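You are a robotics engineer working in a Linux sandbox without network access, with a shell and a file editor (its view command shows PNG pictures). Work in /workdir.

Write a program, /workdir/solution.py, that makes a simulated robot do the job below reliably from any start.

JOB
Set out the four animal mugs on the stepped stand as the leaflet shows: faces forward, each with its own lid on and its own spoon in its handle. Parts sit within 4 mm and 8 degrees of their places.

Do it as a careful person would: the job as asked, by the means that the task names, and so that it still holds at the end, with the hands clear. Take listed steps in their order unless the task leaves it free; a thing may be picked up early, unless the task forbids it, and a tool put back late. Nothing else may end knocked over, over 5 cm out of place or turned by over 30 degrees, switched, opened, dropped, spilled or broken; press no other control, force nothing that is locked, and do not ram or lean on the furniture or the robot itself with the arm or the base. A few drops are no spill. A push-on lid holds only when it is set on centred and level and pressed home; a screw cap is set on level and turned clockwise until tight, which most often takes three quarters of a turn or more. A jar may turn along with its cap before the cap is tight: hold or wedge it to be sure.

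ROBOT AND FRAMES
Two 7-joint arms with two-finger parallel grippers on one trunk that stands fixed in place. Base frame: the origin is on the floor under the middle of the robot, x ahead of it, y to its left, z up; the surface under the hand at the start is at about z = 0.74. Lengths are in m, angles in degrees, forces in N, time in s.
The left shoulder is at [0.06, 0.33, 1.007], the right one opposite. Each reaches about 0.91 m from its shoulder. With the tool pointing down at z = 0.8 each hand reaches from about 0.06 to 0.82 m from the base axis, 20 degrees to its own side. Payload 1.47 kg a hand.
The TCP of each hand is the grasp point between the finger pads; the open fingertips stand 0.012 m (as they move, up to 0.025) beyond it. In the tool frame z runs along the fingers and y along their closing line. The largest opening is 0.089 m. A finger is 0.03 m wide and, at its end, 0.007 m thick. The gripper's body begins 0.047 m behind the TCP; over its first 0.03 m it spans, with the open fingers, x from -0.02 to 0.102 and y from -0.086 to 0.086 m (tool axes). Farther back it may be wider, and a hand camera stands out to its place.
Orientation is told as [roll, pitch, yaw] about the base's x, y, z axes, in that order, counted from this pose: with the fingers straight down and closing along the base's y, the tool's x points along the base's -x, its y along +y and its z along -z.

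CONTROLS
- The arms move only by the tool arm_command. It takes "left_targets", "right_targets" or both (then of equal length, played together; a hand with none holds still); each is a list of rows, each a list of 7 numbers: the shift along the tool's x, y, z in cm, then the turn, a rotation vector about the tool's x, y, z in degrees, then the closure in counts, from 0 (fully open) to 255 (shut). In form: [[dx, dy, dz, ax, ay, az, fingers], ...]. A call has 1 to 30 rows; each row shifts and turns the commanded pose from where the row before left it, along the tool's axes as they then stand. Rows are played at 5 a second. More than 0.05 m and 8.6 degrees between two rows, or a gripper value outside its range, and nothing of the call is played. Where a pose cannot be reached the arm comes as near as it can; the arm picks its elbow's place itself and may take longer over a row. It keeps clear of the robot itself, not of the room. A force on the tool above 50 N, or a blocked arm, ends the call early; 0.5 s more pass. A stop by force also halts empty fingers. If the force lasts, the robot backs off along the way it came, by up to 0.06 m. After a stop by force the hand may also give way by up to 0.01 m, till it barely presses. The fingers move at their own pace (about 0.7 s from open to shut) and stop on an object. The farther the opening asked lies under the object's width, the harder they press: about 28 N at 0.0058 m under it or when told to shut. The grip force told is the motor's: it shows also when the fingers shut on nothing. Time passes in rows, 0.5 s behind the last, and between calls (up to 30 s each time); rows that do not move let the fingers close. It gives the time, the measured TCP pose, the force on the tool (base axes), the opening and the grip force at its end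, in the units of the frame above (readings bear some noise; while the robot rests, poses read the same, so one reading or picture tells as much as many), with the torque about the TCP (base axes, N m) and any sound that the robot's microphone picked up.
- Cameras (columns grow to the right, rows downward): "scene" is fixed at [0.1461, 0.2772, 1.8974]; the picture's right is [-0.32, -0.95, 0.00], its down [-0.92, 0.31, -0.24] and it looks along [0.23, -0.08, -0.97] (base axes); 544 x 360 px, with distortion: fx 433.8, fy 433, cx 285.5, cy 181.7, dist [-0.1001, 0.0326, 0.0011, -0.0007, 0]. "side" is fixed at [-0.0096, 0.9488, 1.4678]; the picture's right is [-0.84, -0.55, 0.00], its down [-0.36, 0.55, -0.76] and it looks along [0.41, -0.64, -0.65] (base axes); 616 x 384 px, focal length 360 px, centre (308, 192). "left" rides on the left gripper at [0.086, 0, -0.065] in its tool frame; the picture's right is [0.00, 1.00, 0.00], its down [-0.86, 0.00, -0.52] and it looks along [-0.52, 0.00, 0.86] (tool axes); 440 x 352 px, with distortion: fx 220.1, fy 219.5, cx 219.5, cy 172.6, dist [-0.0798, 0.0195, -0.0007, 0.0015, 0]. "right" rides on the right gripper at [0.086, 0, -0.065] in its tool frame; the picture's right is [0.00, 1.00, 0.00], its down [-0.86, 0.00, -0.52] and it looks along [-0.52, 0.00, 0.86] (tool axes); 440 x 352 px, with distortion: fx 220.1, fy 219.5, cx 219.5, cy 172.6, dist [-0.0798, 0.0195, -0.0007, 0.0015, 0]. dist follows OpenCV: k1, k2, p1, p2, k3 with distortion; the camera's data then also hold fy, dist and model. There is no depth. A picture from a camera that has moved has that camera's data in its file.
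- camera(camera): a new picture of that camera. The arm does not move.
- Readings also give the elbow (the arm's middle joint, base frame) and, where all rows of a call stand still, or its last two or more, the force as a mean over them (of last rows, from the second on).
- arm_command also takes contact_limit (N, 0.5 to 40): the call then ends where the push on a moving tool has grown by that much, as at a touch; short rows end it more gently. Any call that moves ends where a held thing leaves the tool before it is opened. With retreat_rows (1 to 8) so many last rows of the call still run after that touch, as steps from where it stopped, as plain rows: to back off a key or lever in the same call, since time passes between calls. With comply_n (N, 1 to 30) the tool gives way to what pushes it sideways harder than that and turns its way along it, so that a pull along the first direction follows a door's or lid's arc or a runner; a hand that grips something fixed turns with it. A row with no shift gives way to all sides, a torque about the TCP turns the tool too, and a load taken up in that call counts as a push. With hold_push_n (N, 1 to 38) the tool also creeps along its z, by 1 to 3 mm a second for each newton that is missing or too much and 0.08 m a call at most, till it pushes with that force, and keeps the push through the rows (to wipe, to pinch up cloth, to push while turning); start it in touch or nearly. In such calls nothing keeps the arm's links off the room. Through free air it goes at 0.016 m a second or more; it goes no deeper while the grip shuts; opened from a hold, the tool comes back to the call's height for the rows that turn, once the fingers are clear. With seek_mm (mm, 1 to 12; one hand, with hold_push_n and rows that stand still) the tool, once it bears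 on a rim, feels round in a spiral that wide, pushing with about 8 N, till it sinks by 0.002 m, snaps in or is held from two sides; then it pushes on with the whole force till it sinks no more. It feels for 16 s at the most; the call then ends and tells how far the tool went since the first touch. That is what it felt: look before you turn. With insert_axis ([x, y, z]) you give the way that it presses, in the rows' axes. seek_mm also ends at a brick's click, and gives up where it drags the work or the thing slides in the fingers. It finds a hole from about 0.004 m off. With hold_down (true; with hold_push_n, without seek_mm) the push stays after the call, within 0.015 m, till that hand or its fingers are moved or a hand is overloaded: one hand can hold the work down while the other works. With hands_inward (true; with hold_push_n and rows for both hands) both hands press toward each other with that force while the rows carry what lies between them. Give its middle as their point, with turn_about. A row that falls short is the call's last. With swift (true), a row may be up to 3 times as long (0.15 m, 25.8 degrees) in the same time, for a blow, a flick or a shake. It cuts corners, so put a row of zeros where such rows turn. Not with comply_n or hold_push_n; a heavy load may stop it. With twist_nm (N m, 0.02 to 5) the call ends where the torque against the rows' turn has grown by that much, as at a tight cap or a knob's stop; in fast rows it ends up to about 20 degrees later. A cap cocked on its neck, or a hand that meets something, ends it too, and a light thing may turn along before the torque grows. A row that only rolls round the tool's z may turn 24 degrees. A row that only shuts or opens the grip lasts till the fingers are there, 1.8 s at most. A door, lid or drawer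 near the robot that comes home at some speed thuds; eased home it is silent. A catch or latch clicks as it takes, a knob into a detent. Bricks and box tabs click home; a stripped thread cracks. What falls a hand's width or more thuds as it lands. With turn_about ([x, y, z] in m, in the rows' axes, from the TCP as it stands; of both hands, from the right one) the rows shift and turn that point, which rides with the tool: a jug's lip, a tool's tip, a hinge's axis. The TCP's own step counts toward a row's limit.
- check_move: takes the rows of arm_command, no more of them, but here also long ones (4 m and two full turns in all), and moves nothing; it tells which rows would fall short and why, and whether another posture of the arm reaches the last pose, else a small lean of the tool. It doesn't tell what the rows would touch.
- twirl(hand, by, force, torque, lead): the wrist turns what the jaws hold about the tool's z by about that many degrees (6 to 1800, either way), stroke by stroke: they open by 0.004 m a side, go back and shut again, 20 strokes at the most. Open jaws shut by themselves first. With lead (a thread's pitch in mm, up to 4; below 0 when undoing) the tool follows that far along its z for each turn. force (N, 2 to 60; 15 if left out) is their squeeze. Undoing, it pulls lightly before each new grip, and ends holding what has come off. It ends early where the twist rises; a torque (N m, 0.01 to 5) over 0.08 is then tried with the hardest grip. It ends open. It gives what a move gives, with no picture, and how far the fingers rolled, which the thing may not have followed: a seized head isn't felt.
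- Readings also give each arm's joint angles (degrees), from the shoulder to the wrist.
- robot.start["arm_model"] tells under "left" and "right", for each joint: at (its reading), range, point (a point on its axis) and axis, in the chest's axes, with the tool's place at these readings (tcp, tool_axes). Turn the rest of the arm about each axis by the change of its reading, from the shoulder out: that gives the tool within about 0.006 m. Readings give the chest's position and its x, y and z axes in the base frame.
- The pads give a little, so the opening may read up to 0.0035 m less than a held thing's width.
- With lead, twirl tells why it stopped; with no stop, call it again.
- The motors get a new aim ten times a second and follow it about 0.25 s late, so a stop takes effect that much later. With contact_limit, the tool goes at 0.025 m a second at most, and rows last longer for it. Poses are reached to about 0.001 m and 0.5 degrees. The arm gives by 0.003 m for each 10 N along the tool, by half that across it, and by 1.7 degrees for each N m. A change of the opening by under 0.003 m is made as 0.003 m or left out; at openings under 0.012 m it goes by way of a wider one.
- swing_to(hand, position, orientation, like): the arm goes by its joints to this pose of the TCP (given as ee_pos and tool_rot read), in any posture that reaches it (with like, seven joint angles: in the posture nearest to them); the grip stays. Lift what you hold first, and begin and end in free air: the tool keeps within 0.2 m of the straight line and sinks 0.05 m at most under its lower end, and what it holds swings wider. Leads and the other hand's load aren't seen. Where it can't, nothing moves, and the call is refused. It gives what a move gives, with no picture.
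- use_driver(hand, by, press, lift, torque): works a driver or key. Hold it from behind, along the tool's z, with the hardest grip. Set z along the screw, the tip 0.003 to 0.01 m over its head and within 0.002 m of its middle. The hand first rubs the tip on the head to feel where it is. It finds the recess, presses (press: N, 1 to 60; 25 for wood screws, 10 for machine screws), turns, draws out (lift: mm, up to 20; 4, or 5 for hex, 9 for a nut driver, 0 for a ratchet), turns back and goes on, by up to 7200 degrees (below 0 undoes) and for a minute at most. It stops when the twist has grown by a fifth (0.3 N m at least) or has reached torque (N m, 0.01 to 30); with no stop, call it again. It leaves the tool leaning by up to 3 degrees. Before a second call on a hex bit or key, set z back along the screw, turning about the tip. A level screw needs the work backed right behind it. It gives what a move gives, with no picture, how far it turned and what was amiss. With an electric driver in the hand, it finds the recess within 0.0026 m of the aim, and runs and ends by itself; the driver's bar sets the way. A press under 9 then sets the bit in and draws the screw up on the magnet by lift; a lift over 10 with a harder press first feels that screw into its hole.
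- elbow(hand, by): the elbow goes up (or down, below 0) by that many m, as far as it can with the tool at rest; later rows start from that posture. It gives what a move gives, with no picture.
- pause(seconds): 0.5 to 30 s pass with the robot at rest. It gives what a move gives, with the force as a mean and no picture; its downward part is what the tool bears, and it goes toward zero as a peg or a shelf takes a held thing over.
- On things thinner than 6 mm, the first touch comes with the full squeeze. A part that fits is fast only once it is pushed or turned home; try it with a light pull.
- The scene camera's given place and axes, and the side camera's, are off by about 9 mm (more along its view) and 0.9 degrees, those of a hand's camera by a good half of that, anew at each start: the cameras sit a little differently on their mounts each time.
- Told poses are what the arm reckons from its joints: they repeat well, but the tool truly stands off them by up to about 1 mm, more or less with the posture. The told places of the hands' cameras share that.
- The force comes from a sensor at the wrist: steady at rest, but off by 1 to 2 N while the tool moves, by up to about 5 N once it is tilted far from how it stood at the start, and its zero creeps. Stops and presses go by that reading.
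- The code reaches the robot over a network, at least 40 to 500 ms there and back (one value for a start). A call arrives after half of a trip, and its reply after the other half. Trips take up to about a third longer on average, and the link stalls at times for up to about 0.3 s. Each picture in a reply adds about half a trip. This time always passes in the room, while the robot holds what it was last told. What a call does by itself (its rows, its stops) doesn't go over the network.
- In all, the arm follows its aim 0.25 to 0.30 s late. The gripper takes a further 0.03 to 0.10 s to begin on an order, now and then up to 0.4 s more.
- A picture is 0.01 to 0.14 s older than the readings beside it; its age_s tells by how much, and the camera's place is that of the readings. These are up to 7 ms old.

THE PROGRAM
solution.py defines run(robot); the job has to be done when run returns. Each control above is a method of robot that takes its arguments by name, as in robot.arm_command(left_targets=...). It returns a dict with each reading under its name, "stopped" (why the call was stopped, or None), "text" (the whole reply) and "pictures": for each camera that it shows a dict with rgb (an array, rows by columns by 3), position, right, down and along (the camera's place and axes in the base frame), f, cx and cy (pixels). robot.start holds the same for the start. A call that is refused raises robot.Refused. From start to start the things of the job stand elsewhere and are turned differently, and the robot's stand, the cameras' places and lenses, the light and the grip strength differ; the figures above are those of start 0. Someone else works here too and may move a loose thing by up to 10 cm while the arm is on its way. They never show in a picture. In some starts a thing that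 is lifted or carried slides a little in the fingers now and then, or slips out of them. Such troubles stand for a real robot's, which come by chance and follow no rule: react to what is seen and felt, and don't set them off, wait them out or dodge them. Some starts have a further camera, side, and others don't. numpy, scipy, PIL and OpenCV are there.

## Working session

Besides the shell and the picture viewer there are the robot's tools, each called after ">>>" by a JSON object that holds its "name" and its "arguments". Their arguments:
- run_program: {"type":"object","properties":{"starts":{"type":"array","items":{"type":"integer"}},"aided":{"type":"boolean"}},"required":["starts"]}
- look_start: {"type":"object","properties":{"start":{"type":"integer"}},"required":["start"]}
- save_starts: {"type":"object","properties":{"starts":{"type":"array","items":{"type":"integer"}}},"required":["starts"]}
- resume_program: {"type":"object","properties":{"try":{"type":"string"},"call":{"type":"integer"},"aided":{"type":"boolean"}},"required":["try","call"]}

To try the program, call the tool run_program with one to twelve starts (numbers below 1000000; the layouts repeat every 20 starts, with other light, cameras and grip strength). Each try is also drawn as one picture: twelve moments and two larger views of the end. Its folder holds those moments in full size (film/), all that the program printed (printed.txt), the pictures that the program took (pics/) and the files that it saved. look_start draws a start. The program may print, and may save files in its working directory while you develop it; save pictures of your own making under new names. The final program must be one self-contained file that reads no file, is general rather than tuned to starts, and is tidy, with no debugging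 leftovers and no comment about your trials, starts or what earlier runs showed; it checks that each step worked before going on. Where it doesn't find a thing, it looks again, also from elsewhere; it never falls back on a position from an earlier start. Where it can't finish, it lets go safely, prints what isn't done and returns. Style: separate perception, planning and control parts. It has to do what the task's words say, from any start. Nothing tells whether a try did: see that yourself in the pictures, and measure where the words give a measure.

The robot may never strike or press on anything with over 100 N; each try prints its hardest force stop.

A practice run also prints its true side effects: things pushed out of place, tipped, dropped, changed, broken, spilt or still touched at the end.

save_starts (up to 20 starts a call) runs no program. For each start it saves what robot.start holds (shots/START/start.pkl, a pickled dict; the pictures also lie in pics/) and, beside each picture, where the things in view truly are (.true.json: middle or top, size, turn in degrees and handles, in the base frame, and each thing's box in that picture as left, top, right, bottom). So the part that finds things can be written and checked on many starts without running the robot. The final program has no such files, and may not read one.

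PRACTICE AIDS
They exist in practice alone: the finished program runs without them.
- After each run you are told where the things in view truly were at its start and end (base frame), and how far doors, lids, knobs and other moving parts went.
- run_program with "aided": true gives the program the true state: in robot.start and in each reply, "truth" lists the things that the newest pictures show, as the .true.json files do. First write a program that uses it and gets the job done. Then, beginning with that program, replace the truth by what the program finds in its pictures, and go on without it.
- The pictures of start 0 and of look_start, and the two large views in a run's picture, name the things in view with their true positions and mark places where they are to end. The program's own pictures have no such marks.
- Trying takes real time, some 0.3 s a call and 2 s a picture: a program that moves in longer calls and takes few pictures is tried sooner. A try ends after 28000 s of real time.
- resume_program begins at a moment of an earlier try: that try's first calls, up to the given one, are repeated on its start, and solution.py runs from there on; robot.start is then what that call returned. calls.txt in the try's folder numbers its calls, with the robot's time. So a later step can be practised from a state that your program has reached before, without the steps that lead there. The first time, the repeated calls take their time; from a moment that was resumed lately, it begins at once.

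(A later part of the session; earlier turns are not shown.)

```bash
cd /workdir && for d in runs/037*; do echo == $d; grep -h -E "upturned|TIP|DROP|SETBACK|STOP|REFUSED|Error|FIND_AGAIN|lying spoon .*grasp|choose .*lying|FAIL" $d/dev.txt | grep -v -E "measure .* ok|review| held " | sed 's/  */ /g' | cut -c1-140 | head -40; done
```

```text
== runs/037_start395
 n213 p45 measure bunny lid FAIL m0.01 d[ 0. 0. -0.] err[29.9 89. 0. 1.3]
 SETBACK study n213 p45: the bunny lid is not where it was
 n222 p47 measure bunny lid FAIL m0.04 d[ 0. 0. -0.] err[29.9 89. 0. 1.3]
 n222 p47 FIND_AGAIN bunny lid d[-31.5 -88.9 -0. -0. -0. -1.7] err[ 0.4 -0.6 0. -0.4]
DROP frog spoon n347 p71
 SETBACK move n359 p71: the frog spoon is not where it was
 n368 p73 shows frog spoon FAIL m0.00 g0.50 err[-15.9 133.1 8. 10.1] TILT90
 n368 p73 choose frog lying spoon [] none
 n371 p74 choose frog lying spoon [] none
 n374 p75 choose frog lying spoon [] none
 n415 p85 choose frog lying spoon [1.12, 0.63, 0.58] m0.46
 n415 p85 FIND_AGAIN frog spoon OTHER WAY UP
frog lying spoon left grasp[ -0. -24. -90.] cost1.8 t 741.6
DROP koala spoon n532 p111
 SETBACK move n543 p111: the koala spoon is not where it was
 n552 p113 shows koala spoon FAIL m0.05 g0.13 err[ 40.7 174.9 8. -0.9] TILT90
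 n552 p113 choose koala lying spoon [0.48, 0.45, 0.44] none
 n555 p114 choose koala lying spoon [0.47, 0.46, 0.45] none
 n558 p115 choose koala lying spoon [0.47, 0.46, 0.45] m0.43
 n558 p115 FIND_AGAIN koala spoon OTHER WAY UP
 n566 p117 measure koala lying spoon FAIL m0.20 d[0. 0. 0.] dc[324.7 62.8 -0.5] yaw-7/-87.0 tilt90
 SETBACK study n566 p117: the koala lying spoon is not where it was
 n574 p119 measure koala lying spoon FAIL m0.14 d[0. 0. 0.] dc[324.7 62.8 -0.5] yaw-7/-87.0 tilt90
 n574 p119 choose koala lying spoon [0.52, 0.49, 0.49] none
 n577 p120 choose koala lying spoon [0.51, 0.49, 0.49] none
 n580 p121 choose koala lying spoon [0.51, 0.49, 0.49] none
 n621 p131 choose koala lying spoon [1.11, 0.79, 0.67] m0.67
 n621 p131 FIND_AGAIN koala lying spoon d[-315.4 -105. 0. -0. -0. 100.5] dc[-1.7 -0.4 -0.5] yaw93/-87.0 tilt90
koala lying spoon left grasp[ 0. 0. -90.] cost1.7 t 1083.3
DROP fox spoon n712 p150
 SETBACK move n723 p150: the fox spoon is not where it was
 n732 p152 shows fox spoon FAIL m0.00 g0.03 err[-19.6 99.7 8. 0.3] TILT90
 n732 p152 choose fox lying spoon [0.0, 0.0, 0.0] none
 n735 p153 choose fox lying spoon [0.0, 0.0, 0.0] none
 n738 p154 choose fox lying spoon [0.0, 0.0, 0.0] none
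 n779 p164 choose fox lying spoon [0.56, 0.31, 0.28] m0.60
 n779 p164 FIND_AGAIN fox spoon OTHER WAY UP
fox lying spoon left grasp[ 0. 0. -90.] cost1.7 t 1337.4
== runs/037_start397
DROP frog spoon n322 p68
 SETBACK move n334 p68: the frog spoon is not where it was
 n343 p70 shows frog spoon FAIL m-0.01 g0.03 err[-22. -16.5 1. 152.6] TILT90
 n343 p70 choose frog lying spoon [] none
 n350 p71 choose frog lying spoon [] none
 n353 p72 choose frog lying spoon [] none
 n394 p82 choose frog lying spoon [0.49, 0.47, 0.35] none
 n456 p94 choose frog lying spoon [0.49, 0.46, 0.35] m0.35
 n456 p94 FIND_AGAIN frog spoon OTHER WAY UP
 n467 p96 measure frog lying spoon FAIL m0.23 d[0. 0. 0.] dc[-4.7 -1.4 -8.5] yaw115/119.0 tilt90
 SETBACK study n467 p96: the frog lying spoon is not where it was
 n478 p98 FIND_AGAIN frog lying spoon d[-4.4 2.2 -0. -0. -0. -7.3] dc[-4.8 -6.3 -8.5] yaw107/119.0 tilt90
 n486 p100 measure frog lying spoon FAIL m0.23 d[0. 0. 0.] dc[-4.8 -6.3 -8.5] yaw107/119.0 tilt90
 SETBACK study n486 p100: the frog lying spoon is not where it was
 n494 p102 FIND_AGAIN frog lying spoon d[ 0.6 -1.5 -0. -0. -0. -2.8] dc[-3.6 -5.3 -8.5] yaw105/119.0 tilt90
 n502 p104 measure frog lying spoon FAIL m0.18 d[ 0. -0. -0.] dc[-3.6 -5.3 -8.5] yaw105/119.0 tilt90
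 SETBACK study n502 p104: the frog lying spoon is not where it was
 n510 p106 FIND_AGAIN frog lying spoon d[ 0.2 2.4 -0. -0. -0. 3.1] dc[-6. -5.8 -8.5] yaw108/119.0 tilt90
 n518 p108 measure frog lying spoon FAIL m0.22 d[ 0. 0. -0.] dc[-6. -5.8 -8.5] yaw108/119.0 tilt90
 SETBACK study n518 p108: the frog lying spoon is not where it was
 n526 p110 FIND_AGAIN frog lying spoon d[ 0. -0.2 -0. -0. -0. -1.9] dc[-5.8 -5.7 -8.5] yaw106/119.0 tilt90
 n534 p112 measure frog lying spoon FAIL m0.24 d[ 0. -0. -0.] dc[-5.8 -5.7 -8.5] yaw106/119.0 tilt90
 SETBACK study n534 p112: the frog lying spoon is not where it was
 n542 p114 FIND_AGAIN frog lying spoon d[ 0.3 -0.8 -0. -0. -0. 0.6] dc[-5.1 -5.2 -8.5] yaw106/119.0 tilt90
 n588 p124 BELIES frog mug FAIL m0.15 err[ 0.7 1. -0. -0.2]
 SETBACK move n590 p124: the frog mug is not where it was
 n600 p126 FIND_AGAIN frog mug d[ 0. 0. -0. 0. 0. 0.] err[ 0.7 1. -0. -0.2]
DROP koala spoon n615 p129
 SETBACK move n626 p129: the koala spoon is not where it was
 n635 p131 shows koala spoon FAIL m-0.11 g0.01 err[ 67.1 -56.4 8. -134. ] TILT90
 n635 p131 choose koala lying spoon [1.22, 0.66, 0.65] m0.66
 n635 p131 FIND_AGAIN koala spoon OTHER WAY UP
koala lying spoon left grasp[ 0. 0. -90.] cost2.7 t 1129.5
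 REFUSED 672 koala_spoon:move/set_down it found no way there; nothing moved
DROP fox spoon n740 p150
 SETBACK move n752 p150: the fox spoon is not where it was
 n761 p152 shows fox spoon FAIL m0.00 g0.03 err[-23.6 103.9 8. 2.7] TILT90
 n761 p152 choose fox lying spoon [0.0, 0.0, 0.0] none
 n768 p153 choose fox lying spoon [0.0, 0.0, 0.0] none
 n771 p154 choose fox lying spoon [0.0, 0.0, 0.0] none
== runs/037_start399
 n98 p24 measure bunny mug FAIL m0.03 d[ 0. -0. 0.] err[ -8.4 -60.1 0. 2.6]
 SETBACK move n100 p24: the bunny mug is not where it was
 n108 p26 measure bunny mug FAIL m0.02 d[ 0. -0. 0.] err[ -8.4 -60.1 0. 2.6]
 n108 p26 FIND_AGAIN bunny mug d[11.2 60.2 -0. -0. 0. -2.3] err[ 0. 0.5 -0. 0.3]
DROP frog spoon n331 p72
 SETBACK move n342 p72: the frog spoon is not where it was
 n351 p74 shows frog spoon FAIL m0.06 g0.03 err[-26.8 -27.9 13. 164.1] TILT82
 n351 p74 choose frog lying spoon [0.6, 0.57, 0.42] m0.33
 n351 p74 FIND_AGAIN frog spoon OTHER WAY UP
frog lying spoon left grasp[-0. 45. 90.] cost1.8 t 552.6
 SETBACK move n372 p79: the frog lying spoon has turned
frog lying spoon left grasp[-0. 45. 90.] cost2.3 t 583.3
 SETBACK move n401 p85: the fingers did not come around the frog lying spoon
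frog lying spoon right grasp[ -0. -24. -90.] cost3.6 t 620.4
 n431 p91 measure frog lying spoon FAIL m0.18 d[ 0. -0. 0.] dc[-6. -1.3 -7.5] yaw95/107.0 tilt82
 SETBACK move n433 p91: the frog lying spoon is not where it was
 n442 p93 FIND_AGAIN frog lying spoon d[-0.2 4.3 -0. -0. -0. -2.5] dc[-10.2 -1.9 -7.5] yaw92/107.0 tilt82
frog lying spoon left grasp[-0. 45. 90.] cost3.8 t 689.9
 SETBACK move n474 p99: the fingers did not come around the frog lying spoon
 n484 p101 measure frog lying spoon FAIL m0.22 d[-0. 0. 0.] dc[-13.4 -2.1 -7.5] yaw93/107.0 tilt82
 SETBACK study n484 p101: the frog lying spoon is not where it was
 n491 p103 FIND_AGAIN frog lying spoon d[-1. 6.5 -0. 0. -0. 2.7] dc[-19.8 -3.4 -7.5] yaw96/107.0 tilt82
DROP koala spoon n538 p113
 n574 p122 BELIES koala mug FAIL m0.10 err[ 6.4 -4.9 0. -6.1]
 SETBACK move n615 p132: the koala mug is not where it was
 n624 p134 shows koala mug FAIL m0.18 g0.52 err[ 6.4 -4.9 0. -6.1]
 n624 p134 FIND_AGAIN koala mug d[-7. 3.6 -0. 0. 0. 6.4] err[-0.1 -0.6 0. 0.3]
 n627 p135 BELIES frog mug FAIL m0.06 err[-0.8 3.5 0. 22.2]
 SETBACK study n627 p135: the frog mug is not where it was
 n634 p137 shows frog mug FAIL m0.21 g0.72 err[-0.8 3.5 0. 22.2]
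 n634 p137 FIND_AGAIN frog mug d[ -0.7 -3.5 -0. 0. -0. -22.3] err[-0.1 -0.1 -0. -0. ]
DROP fox spoon n649 p140
 SETBACK move n661 p140: the fox spoon is not where it was
 n670 p142 shows fox spoon FAIL m0.00 g0.50 err[21.7 48.7 5. 39.1] TILT90
 n670 p142 choose fox lying spoon [0.22, 0.21, 0.19] none
 n673 p143 choose fox lying spoon [0.22, 0.21, 0.18] none
 n676 p144 choose fox lying spoon [0.22, 0.21, 0.18] none
 n717 p154 choose fox lying spoon [0.09, 0.09, 0.08] none
 n779 p166 choose fox lying spoon [0.11, 0.1, 0.1] none
 n779 p166 FIND_AGAIN fox spoon NOT FOUND
```

```bash
cd /workdir; ls; cat build.sh; wc src/*.py
```

```text
__pycache__
acc.pkl
anom.py
build.sh
close.pkl
d1.npy
d2.npy
data.py
dbg.pkl
dev_both.py
dev_drop.py
dev_flip.py
dev_flip_data.py
dev_job1.py
dev_look.py
dev_redo.py
dev_tip.py
dev_wrap.py
dots.npy
ed.py
explore_base.py
final.py
fing.py
fit_lid.py
fit_mug.py
fit_stand.py
hc0.pkl
hc1.pkl
hs0.pkl
hs1.pkl
kin.py
logs.py
mount0.npy
mounts.pkl
mounts_ref.pkl
o1.txt
o2.txt
obst.py
odd.py
old
pics
pv.py
runs
s1.txt
s2.txt
shape.json
shape_state.pkl
sheet.py
shots
solution.py
sp1.pkl
sp2.pkl
src
start0
t1.py
t_acc.py
t_acc2.py
t_aim.py
t_base.py
t_cal.py
t_close.py
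t_det.py
t_diff.py
t_diff2.py
t_dots.py
t_dots2.py
t_drop.py
t_hc.py
t_hd.py
t_hd2.py
t_hs.py
t_ls.py
t_lv.py
t_ly.py
t_moved.py
t_nb.py
t_p.py
t_plan.py
t_push.py
t_reg.py
t_rev.py
t_rg.py
t_route.py
t_s0.py
t_shape.py
t_slide.py
t_sp.py
t_sp2.py
t_sp3.py
t_stage.py
t_survey.py
t_tab.py
t_tint.py
t_tr.py
t_v.py
t_v2.py
t_v3.py
t_v4.py
t_v5.py
t_vis.py
t_x.py
truth.py
truthworld.py
v
vis0.py
#!/bin/bash
cd /workdir
cat src/a_geometry.py src/b_perception.py src/c_planning.py src/d_control.py src/e_job.py > final.py
if [ "$1" = final ]; then cp final.py solution.py; else cat final.py truthworld.py dev_wrap.py $2 > solution.py; fi
python -m py_compile solution.py && wc -l solution.py
   322   1807  13690 src/a_geometry.py
   824   5521  46667 src/b_perception.py
   361   2515  19239 src/c_planning.py
   112    450   4511 src/d_control.py
   488   2402  23119 src/e_job.py
  2107  12695 107226 total
```

```bash
cd /workdir; cat src/e_job.py
```

```text
# =============================================================================
# The job
# =============================================================================

class Rig:
    """The two hands with their cameras; one works while the other waits aside."""

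    def __init__(self, robot):
        self.hands = {side: Hand(robot, side) for side in ("left", "right")}
        chest = np.array(robot.start["chest position"])
        arms = {side: Arm(robot.start["arm_model"][side], chest) for side in self.hands}
        self.world = World([arm.shoulder for arm in arms.values()])
        self.planner, self.perception = Planner(self.world, arms), Perception(self.world)
        self.glare = dict.fromkeys(self.hands, 0.0)

    def handicaps(self):
        """What speaks against each hand: that it is parked, or that its pictures are washed out."""
        return {side: hand.parked + 6 * ramp(self.glare[side], 0.1, 0.3) for side, hand in self.hands.items()}

    def fly(self, hand, goal, load=None):
        points = hand_points(hand.width)
        if load:
            points = np.vstack([points, carry(inverse(hand.pose) @ load.pose, solid_points(load.kind))])
        try:
            hand.follow(self.planner.route(hand.side, hand.aim, hand.joints, goal, points, [load]))
        except Refusal:
            hand.follow(self.planner.route(hand.side, hand.aim, hand.joints, goal, points, [load], 20 * DEG))

    def park(self, hand):
        if not hand.parked:
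            self.fly(hand, PARKING[hand.side])
            hand.parked = True

    def rise(self):
        """Lifts the working hand above all that may have come near it."""
        for hand in self.hands.values():
            if not hand.parked:
                with contextlib.suppress(Setback):
                    hand.slide(self.planner.above(hand.side, hand.aim, 0, TABLE + 0.2 - hand.aim[2, 3]))

    def visit(self, hand, goal, opening=WIDE_OPEN):
        """Takes an empty hand to a pose, where it looks. The fingers are as narrow as may be on the way."""
        for other in self.hands.values():
            if other is not hand:
                self.park(other)
        if opening < hand.width:
            hand.set_opening(opening)
        self.fly(hand, goal)
        hand.set_opening(opening)
        return self.look(hand)

    def look(self, hand):
        view = View(self.perception.cameras[hand.side], hand.picture(), hand.pose, hand.width)
        self.glare[hand.side] += 0.3 * (1 - view.legible.sum() / view.free.sum() - self.glare[hand.side])
        return view

    def look_at(self, sight, side=None):
        """A list with one view that is like the wished one, or with none if there is no such view."""
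        handicaps = {side: 0} if side else self.handicaps()
        for side, pose in self.planner.viewpoints(sight, handicaps)[:24:6]:
            with contextlib.suppress(Setback):
                return [self.visit(self.hands[side], pose)]
        return []


class Scout:
    """Chooses where to look, until what is needed has been seen."""

    def __init__(self, rig):
        self.rig, self.world, self.perception = rig, rig.world, rig.perception
        self.faced = set()  # the lids whose front is known
        self.checked = set()  # pairs of a part and a neighbour that has been searched for on its account

    def overlook(self):
        views = []
        for side, poses in OVERVIEWS.items():
            for pose in poses:
                with contextlib.suppress(Setback):
                    views.append(self.rig.visit(self.rig.hands[side], pose))
        if not views:
            raise Setback("no hand can look over the table")
        return views

    def comb(self, views):
        """Looks at the table patch by patch, from other sides, for as long as something is missing."""
        for yaw, x in ((45, 0.35), (200, 0.6), (-60, 0.5)):
            if not self.world.missing():
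                return
            for y in (-0.25, 0.05, 0.35, 0.65):
                views += self.rig.look_at(Sight(np.array([x, y, TABLE]), yaw * DEG, 70 * DEG, 0.46))
            self.perception.find_missing(views)

    def survey(self):
        """Finds all things and calibrates the cameras on them."""
        views = self.overlook()
        self.perception.find_missing(views)
        if self.world.stand.pose is None or self.world.leaflet.pose is None:
            self.comb(views)
        if self.world.stand.pose is None:
            raise Setback("the stand is nowhere to be seen")
        spots = np.array([part.pose[:3, 3] for part in self.world.known() if part.kind in ("lid", "stand")])
        for side, target in (("left", self.world.stand.pose[:3, 3] + 0.04 * UP), ("right", spots.mean(0))):
            for yaw in (90, 180, 270, 0):
                views += self.rig.look_at(Sight(target, yaw * DEG, 60 * DEG, 0.36), side)
        self.perception.calibrate(views)
        self.perception.find_missing(views)
        self.comb(views)
        self.world.first_spots = self.world.spots()

    def find_again(self, thing, spot):
        """Searches for a thing that may have left its place: around a spot at first, then everywhere."""
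        self.rig.rise()
        views, lost_before = [], {t for t in self.world.missing() if (t.sort, t.animal) != (thing.sort, thing.animal)}
        for yaw in (0, 90, 180, 270):
            views += self.rig.look_at(Sight(np.append(spot, TABLE + 0.06), yaw * DEG, 62 * DEG, 0.32))
            if len(views) > 1:
                self.forget_unseen(views, [thing])
                self.perception.find_missing(views, spot)
                self.perception.find_fallen(views, [thing.sort], spot)
                if lost_before.issuperset(self.world.missing()):
                    return
        self.search(views, [thing])

    def search(self, views, doubted=()):
        """Searches the whole table for what is missing, whether it stands or lies."""
        views += self.overlook()
        self.forget_unseen(views, doubted)
        self.perception.find_missing(views)
        self.perception.find_fallen(views)
        self.comb(views)
        self.perception.find_fallen(views)

    def search_afresh(self):
        """Drops what is believed of fallen parts, and searches again."""
        for thing in self.world.known():
            if thing.kind in FALLEN:
                self.forget(thing)
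        self.search([])

    def forget_unseen(self, views, things):
        for thing in things:
            if thing.pose is not None and not self.perception.recognise(views, thing):
                self.forget(thing)

    def forget(self, thing):
        for rider in self.world.riders(thing):
            self.forget(rider)
        self.faced.discard(thing)
        thing.pose = None

    def look_at_face(self, part, height, distance, pitch=0.0, behind=False):
        """Looks at the front or the back of a part."""
        yaw = yaw_of(part.pose) + (270 if behind else 90) * DEG
        subject = part, self.world.support(part, part.pose)
        sight = Sight(part.pose[:3, 3] + height * UP, yaw, 48 * DEG, distance, pitch, 32 * DEG, subject)
        views = self.rig.look_at(sight)
        for view in views:
            self.mind_neighbours(view, part)
        return views

    def mind_neighbours(self, view, part):
        """Checks in a view that the things around a part are where they were."""
        for thing in self.world.known([part]):
            if (thing.kind in ("mug", "lid", "block") and apart(thing.pose, part.pose)[0] < 0.25
                    and (part, thing) not in self.checked and self.perception.belies(view, thing)):
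                self.checked.add((part, thing))
                raise Astray(thing)

    def study_lid(self, lid):
        """Tells a lid's front from its back by the marks on its ears."""
        marks = {False: [], True: []}
        for distance, behind in itertools.product((0.12, 0.17), marks):
            for view in self.look_at_face(lid, 0.02, distance, 20 * DEG, behind):
                if not self.perception.measure([view], lid):
                    raise Astray(lid)
                marks[behind] += mark_strengths(view, lid, self.world.known())
            front, back = (np.mean(strengths or UNSEEN_MARKS) for strengths in marks.values())
            if all(marks.values()) and abs(front - back) > 0.3:
                break
        if not any(marks.values()):
            raise Setback(f"the ears of the {lid} are not in sight")
        if back > front:
            lid.pose = lid.pose @ turn(z=np.pi)
        self.faced.add(lid)

    def study_spoon(self, spoon):
        """Sees a spoon and its holder from the side that the hand's own view does not show; gives that view."""
        holder = self.world.support(spoon, spoon.pose)
        for behind in (False, True):
            views = self.look_at_face(spoon, 0.06, 0.22, behind=behind)
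            if views and not self.perception.recognise(views, holder):
                raise Astray(holder)
            if self.perception.shows(views, spoon):
                return views
        raise Astray(spoon)

    def study(self, part):
        """Takes the views that a part needs before it is picked up."""
        if part.kind == "lid" and part not in self.faced:
            self.study_lid(part)
        elif part.kind == "spoon":
            self.study_spoon(part)
        elif part.kind in ("block", *FALLEN) and part.pose is not None:
            views = self.look_at_face(part, 0.01, 0.2) + self.look_at_face(part, 0.01, 0.2, behind=True)
            if not self.perception.measure(views, part):
                raise Astray(part)

    def confirm(self, view, part):
        """Checks in a hand's view from above that a part is where it is believed to be, and measures it."""
        if part.kind != "spoon" and not self.perception.measure(
                [view], part, UNTURNED if part.kind == "lid" else STANDING):
            raise Astray(part)
        self.mind_neighbours(view, part)

    def verify(self, hand, part):
        """Measures a part that a hand has just set down; where it seems off, with a second view."""
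        if part.kind in FALLEN and tilt_of(part.pose) > 45 * DEG:
            lying, part = part, self.world.part(part.sort, part.animal)
            part.pose, lying.pose = lying.pose @ FALLEN[lying.kind][1], None
            if part.kind == "lid":  # it has dropped flat from its edge
                self.forget(part)
                raise Astray(part, hand.pose)
        holder = self.world.support(part, part.pose)
        if part.kind == "spoon" and holder.kind == "mug":
            self.perception.measure_nudge([self.rig.look(hand)] + self.study_spoon(part), holder, part)
        elif part.kind in ("spoon", *FALLEN):
            self.study(part)
        else:
            views = [self.rig.look(hand)] if part.kind == "mug" else self.look_at_face(part, 0.02, 0.2, 10 * DEG)
            if not self.perception.measure(views, part) or self.world.misfit(part) > NEAT:
                views += self.look_at_face(part, 0.03, 0.2, 10 * DEG, behind=part.kind == "lid")
                if not self.perception.measure(views, part):
                    raise Astray(part)

    def review(self):
        """Looks the display over from the front and the back; gives the parts that neither view shows."""
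        stand = self.world.stand
        if stand.pose is None:
            raise Setback("the stand is nowhere to be seen")
        views = [view for yaw in (90, 270) for view in self.rig.look_at(
            Sight(stand.pose[:3, 3] + 0.09 * UP, yaw_of(stand.pose) + yaw * DEG, 55 * DEG, 0.3))]
        return [part for part in self.world.parts
                if part.pose is not None and not any(self.perception.shows([view], part) for view in views)]


class Handler:
    """Picks parts up and sets them down, checking each step."""
    PROBES = (0, 0.003, -0.003, 0.0055, -0.0055)  # along the line of sight, where a held spoon's tip is unsure

    def __init__(self, rig, scout):
        self.rig, self.scout = rig, scout
        self.world, self.planner, self.perception = rig.world, rig.planner, rig.perception
        self.grip = None  # the held part's pose in the tool frame
        self.tries = collections.Counter()  # how often each hand has gone for each part

    def move(self, part, goals):
        """Brings a part to one of the goals, or to a spot on the way there."""
        handicaps = {side: cost + self.tries[part, side] ** 2 / 2 for side, cost in self.rig.handicaps().items()}
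        transfer = self.planner.transfer(part, goals, handicaps)
        hand = self.rig.hands[transfer.side]
        self.tries[part, hand.side] += 1
        self.reach_for(hand, part, transfer.grasp.tool)
        origin = part.pose
        try:
            self.lift(hand, part)
            self.set_down(hand, part, transfer.goal)
        except Exception:
            self.put_back(hand, part, origin)
            raise
        self.let_go(hand, part)
        self.scout.verify(hand, part)

    def reach_for(self, hand, part, grasp):
        """Brings the open fingers around a part, with a look before and after the way down."""
        handling, draw = HANDLING[part.kind], self.planner.draw_of(part.kind, part.pose)
        planned = part.pose @ grasp
        stand_off = self.planner.above(hand.side, planned, draw, handling.stand_off)
        self.scout.confirm(self.rig.visit(hand, stand_off, handling.opening), part)
        if apart(planned, part.pose @ grasp)[1] > 15 * DEG:
            raise Setback(f"the {part} has turned")
        hand.slide(shift(z=draw) @ part.pose @ grasp, rest=False)
        try:
            touched = hand.slide(part.pose @ grasp, touch=5)
            self.scout.confirm(self.rig.look(hand), part)
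            distance, angle = apart(hand.aim, part.pose @ grasp)
            if touched or distance > 0.003 or angle > 6 * DEG:
                raise Setback(f"the fingers did not come around the {part}")
        except Setback:
            self.withdraw(hand, part)
            raise

    def holds(self, hand, part):
        return abs(hand.width - HANDLING[part.kind].width) < 0.0035

    def lift(self, hand, part):
        self.grip = inverse(hand.pose) @ part.pose
        hand.set_opening(0)
        if not self.holds(hand, part):
            raise Astray(part)
        hand.slide(shift(z=self.planner.draw_of(part.kind, part.pose)) @ hand.aim, stride=0.015)

    def watch(self, hand, part):
        """Checks that a part is still held, and measures how."""
        part.pose = hand.pose @ self.grip
        if not self.holds(hand, part):
            raise Astray(part)
        view = self.rig.look(hand)
        self.perception.measure_held(view, part, hand.pose)
        self.grip = inverse(hand.pose) @ part.pose
        return view

    def set_down(self, hand, part, goal):
        """Carries a held part to a goal and lowers it until it is felt and seen to sit there."""
        handling, base = HANDLING[part.kind], self.world.support(part, goal)
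        part.pose = hand.pose @ self.grip
        hover = self.planner.above(hand.side, goal @ inverse(self.grip), handling.insert, handling.hover)
        self.rig.fly(hand, hover, part)
        for probe in self.PROBES if part.sort == "spoon" else (0, 0, 0):
            view = self.watch(hand, part)
            if base is not None:
                goal = self.seat_on(view, part, base, goal)
            touched = self.lower(hand, part, shift(*(probe * np.cross(hand.aim[:3, 1], UP))) @ goal)
            if touched and part.kind == "mug" and level_error(goal, part.pose, TUBE_X) > 0.0012:
                touched = self.lower(hand, part, goal)  # its hold shows best where it touches down
            if touched and self.sits(part, goal):
                seen = part.kind in ("mug", "lid")  # these stay where they were last seen, the others settle
                part.pose = upright(*part.pose[:2, 3], goal[2, 3], yaw_of(part.pose)) if seen else goal
                return
            rise = max(0.003, (goal - part.pose)[2, 3] + handling.insert)
            hand.slide(shift(z=rise) @ hand.aim, stride=0.015, rest=False)
            hand.slide(hover)
        raise Setback(f"the {part} does not go into its seat")

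    def seat_on(self, view, part, base, goal):
        """A part's goal on a base, as the view from above it shows the base."""
        seat = inverse(base.pose) @ goal
        if (part.kind, base.kind) == ("spoon", "mug"):
            self.perception.measure_mouth(view, base)
        else:
            self.perception.measure([view], base, UNTURNED)
        if self.perception.belies(view, base):
            raise Astray(base)
        return base.pose @ seat

    def lower(self, hand, part, goal):
        """Lowers a held part straight onto a goal; tells whether it touched anything."""
        aim = goal @ inverse(part.pose) @ hand.aim
        touched = (hand.slide(shift(z=HANDLING[part.kind].insert) @ aim, stride=0.005, touch=4)
                   or hand.slide(shift(z=-0.012) @ aim, stride=0.003, touch=2.5))
        self.watch(hand, part)
        return touched

    @staticmethod
    def sits(part, goal):
        height, twist = (part.pose - goal)[2, 3], yaw_of(inverse(goal) @ part.pose)
        if part.sort == "spoon":
            return -0.006 < height < 0.018  # deep enough in its hole to slide home
        if part.kind in FALLEN:
            return abs(height) < 0.008
        return level_error(goal, part.pose) < 0.002 and abs(height) < 0.0035 and abs(twist) < 3 * DEG

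    def put_back(self, hand, part, origin):
        """After a setback, returns the part to where it came from, or else lowers it onto what is below."""
        hand.settle()
        if self.holds(hand, part):
            try:
                self.set_down(hand, part, origin)
                self.let_go(hand, part)
                return
            except Setback:
                if self.holds(hand, part):
                    with contextlib.suppress(Setback):
                        hand.slide(shift(z=TABLE - hand.aim[2, 3]) @ hand.aim, stride=0.004, touch=2.5)
        part.pose = origin
        self.scout.faced.discard(part)
        self.let_go(hand, part)
        raise Astray(part, hand.pose)

    def let_go(self, hand, part):
        hand.set_opening(HANDLING[part.kind].opening)
        self.withdraw(hand, part)

    def withdraw(self, hand, part):
        handling = HANDLING[part.kind]
        hand.slide(shift(z=handling.draw) @ hand.aim, rest=False)
        hand.slide(self.planner.above(hand.side, hand.aim, 0, handling.stand_off - handling.draw))


class Job:
    """Sets the parts out in the leaflet's order, and puts right what has gone wrong."""
    ATTEMPTS = 6
    PASSABLE = 0.9  # the share of the tolerance that will do where a part does not come out neater

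    def __init__(self, robot):
        self.rig = Rig(robot)
        self.world, self.scout = self.rig.world, Scout(self.rig)
        self.handler = Handler(self.rig, self.scout)
        self.homes = {}  # from where each part was first taken
        self.troubles = {}  # what last went wrong with each part

    def in_place(self, part, share=1.0):
        """Whether a part has been seen in its place, within a share of the tolerance."""
        return self.world.misfit(part) < share and (part.kind != "lid" or part in self.scout.faced)

    def set_out(self, part, share):
        """Works on a part until it is in its place; the first attempts aim at a share of the tolerance."""
        for attempt in range(self.ATTEMPTS):
            base = self.world.base_of(part)
            ready = base.pose is not None if part.kind == "mug" else self.in_place(base)
            if not ready or part in self.world.missing() or self.in_place(
                    part, share if attempt < 3 else self.PASSABLE):
                return
            try:
                if part.pose is None:
                    self.put_aside(self.world.stand_in(part))
                    continue
                for rider in self.world.riders(part)[::-1]:
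                    self.put_aside(rider)
                self.scout.study(part)
                if not self.in_place(part, share):
                    self.homes.setdefault(part, part.pose)
                    self.handler.move(part, [self.world.goal_of(part)])
            except Astray as astray:
                self.scout.find_again(astray.thing, astray.spot)
            except Setback as setback:
                self.troubles[part] = setback

    def set_out_all(self, parts, share):
        """Sets out the parts of one kind; one that has fallen may only be reached once the others are away."""
        for part in parts:
            self.set_out(part, share)
        for part in parts:
            if part.pose is None:
                self.set_out(part, share)

    def put_aside(self, part):
        """Returns a lid to where it came from, stands a spoon in the block, or rights a fallen mug or lid."""
        self.scout.study(part)
        if part.kind == "lid":
            goals = [self.homes[part]]
        elif part.kind == "spoon":
            goals = self.world.empty_sockets()
        elif part.kind == "lying spoon":
            self.scout.study(self.world.block)
            goals = [seat @ turn(z=yaw * DEG) @ inverse(SPOON_LAID)
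                     for seat in self.world.empty_sockets()[:2] for yaw in range(0, 360, 30)]
        else:
            ends = [lid_on_edge(tilt * DEG) for tilt in (50, 65)] if part.sort == "lid" else [np.eye(4)]
            goals = [pose @ end @ inverse(FALLEN[part.kind][1]) for end in ends
                     for side in self.rig.hands for pose in self.rig.planner.resting_poses(part, [side])]
        if not goals:
            raise Setback(f"there is no place for the {part}")
        self.handler.move(part, goals)

    def run(self):
        self.scout.survey()
        for share in (NEAT, self.PASSABLE, self.PASSABLE):
            if any(part.pose is None for part in self.world.parts):
                self.scout.search_afresh()
            for _, parts in itertools.groupby(self.world.parts, key=lambda part: part.kind):
                self.set_out_all(list(parts), share)
            for part in self.scout.review():
                if part.pose is not None:
                    self.scout.find_again(part, part.pose[:2, 3])
            if all(self.in_place(part) for part in self.world.parts):
                return

    def finish(self):
        for hand in self.rig.hands.values():
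            with contextlib.suppress(Setback):
                self.rig.park(hand)
        undone = [part for part in self.world.parts if not self.in_place(part)]
        for part in undone:
            reason = "not found" if part in self.world.missing() else self.troubles.get(part, "not set out")
            print(f"Not in place: the {part} ({reason})")
        if not undone:
            print("All parts are in their places.")


def run(robot):
    job = Job(robot)
    try:
        job.run()
    except Exception as trouble:
        print(f"Cannot go on: {trouble}")
    job.finish()
```

```bash
cd /workdir; cp -r src old/src_v8; ./build.sh final; awk 'length>120' solution.py | wc -l; grep -n "truth\|open(\|pickle\|import " solution.py | head -30
```

```text
2107 solution.py
0
7:import collections
8:import contextlib
9:import functools
10:import itertools
11:from dataclasses import dataclass, field
13:import cv2
14:import numpy as np
15:from scipy.ndimage import gaussian_filter1d
16:from scipy.optimize import linear_sum_assignment
17:from scipy.spatial import ConvexHull
18:from scipy.spatial.transform import Rotation
```

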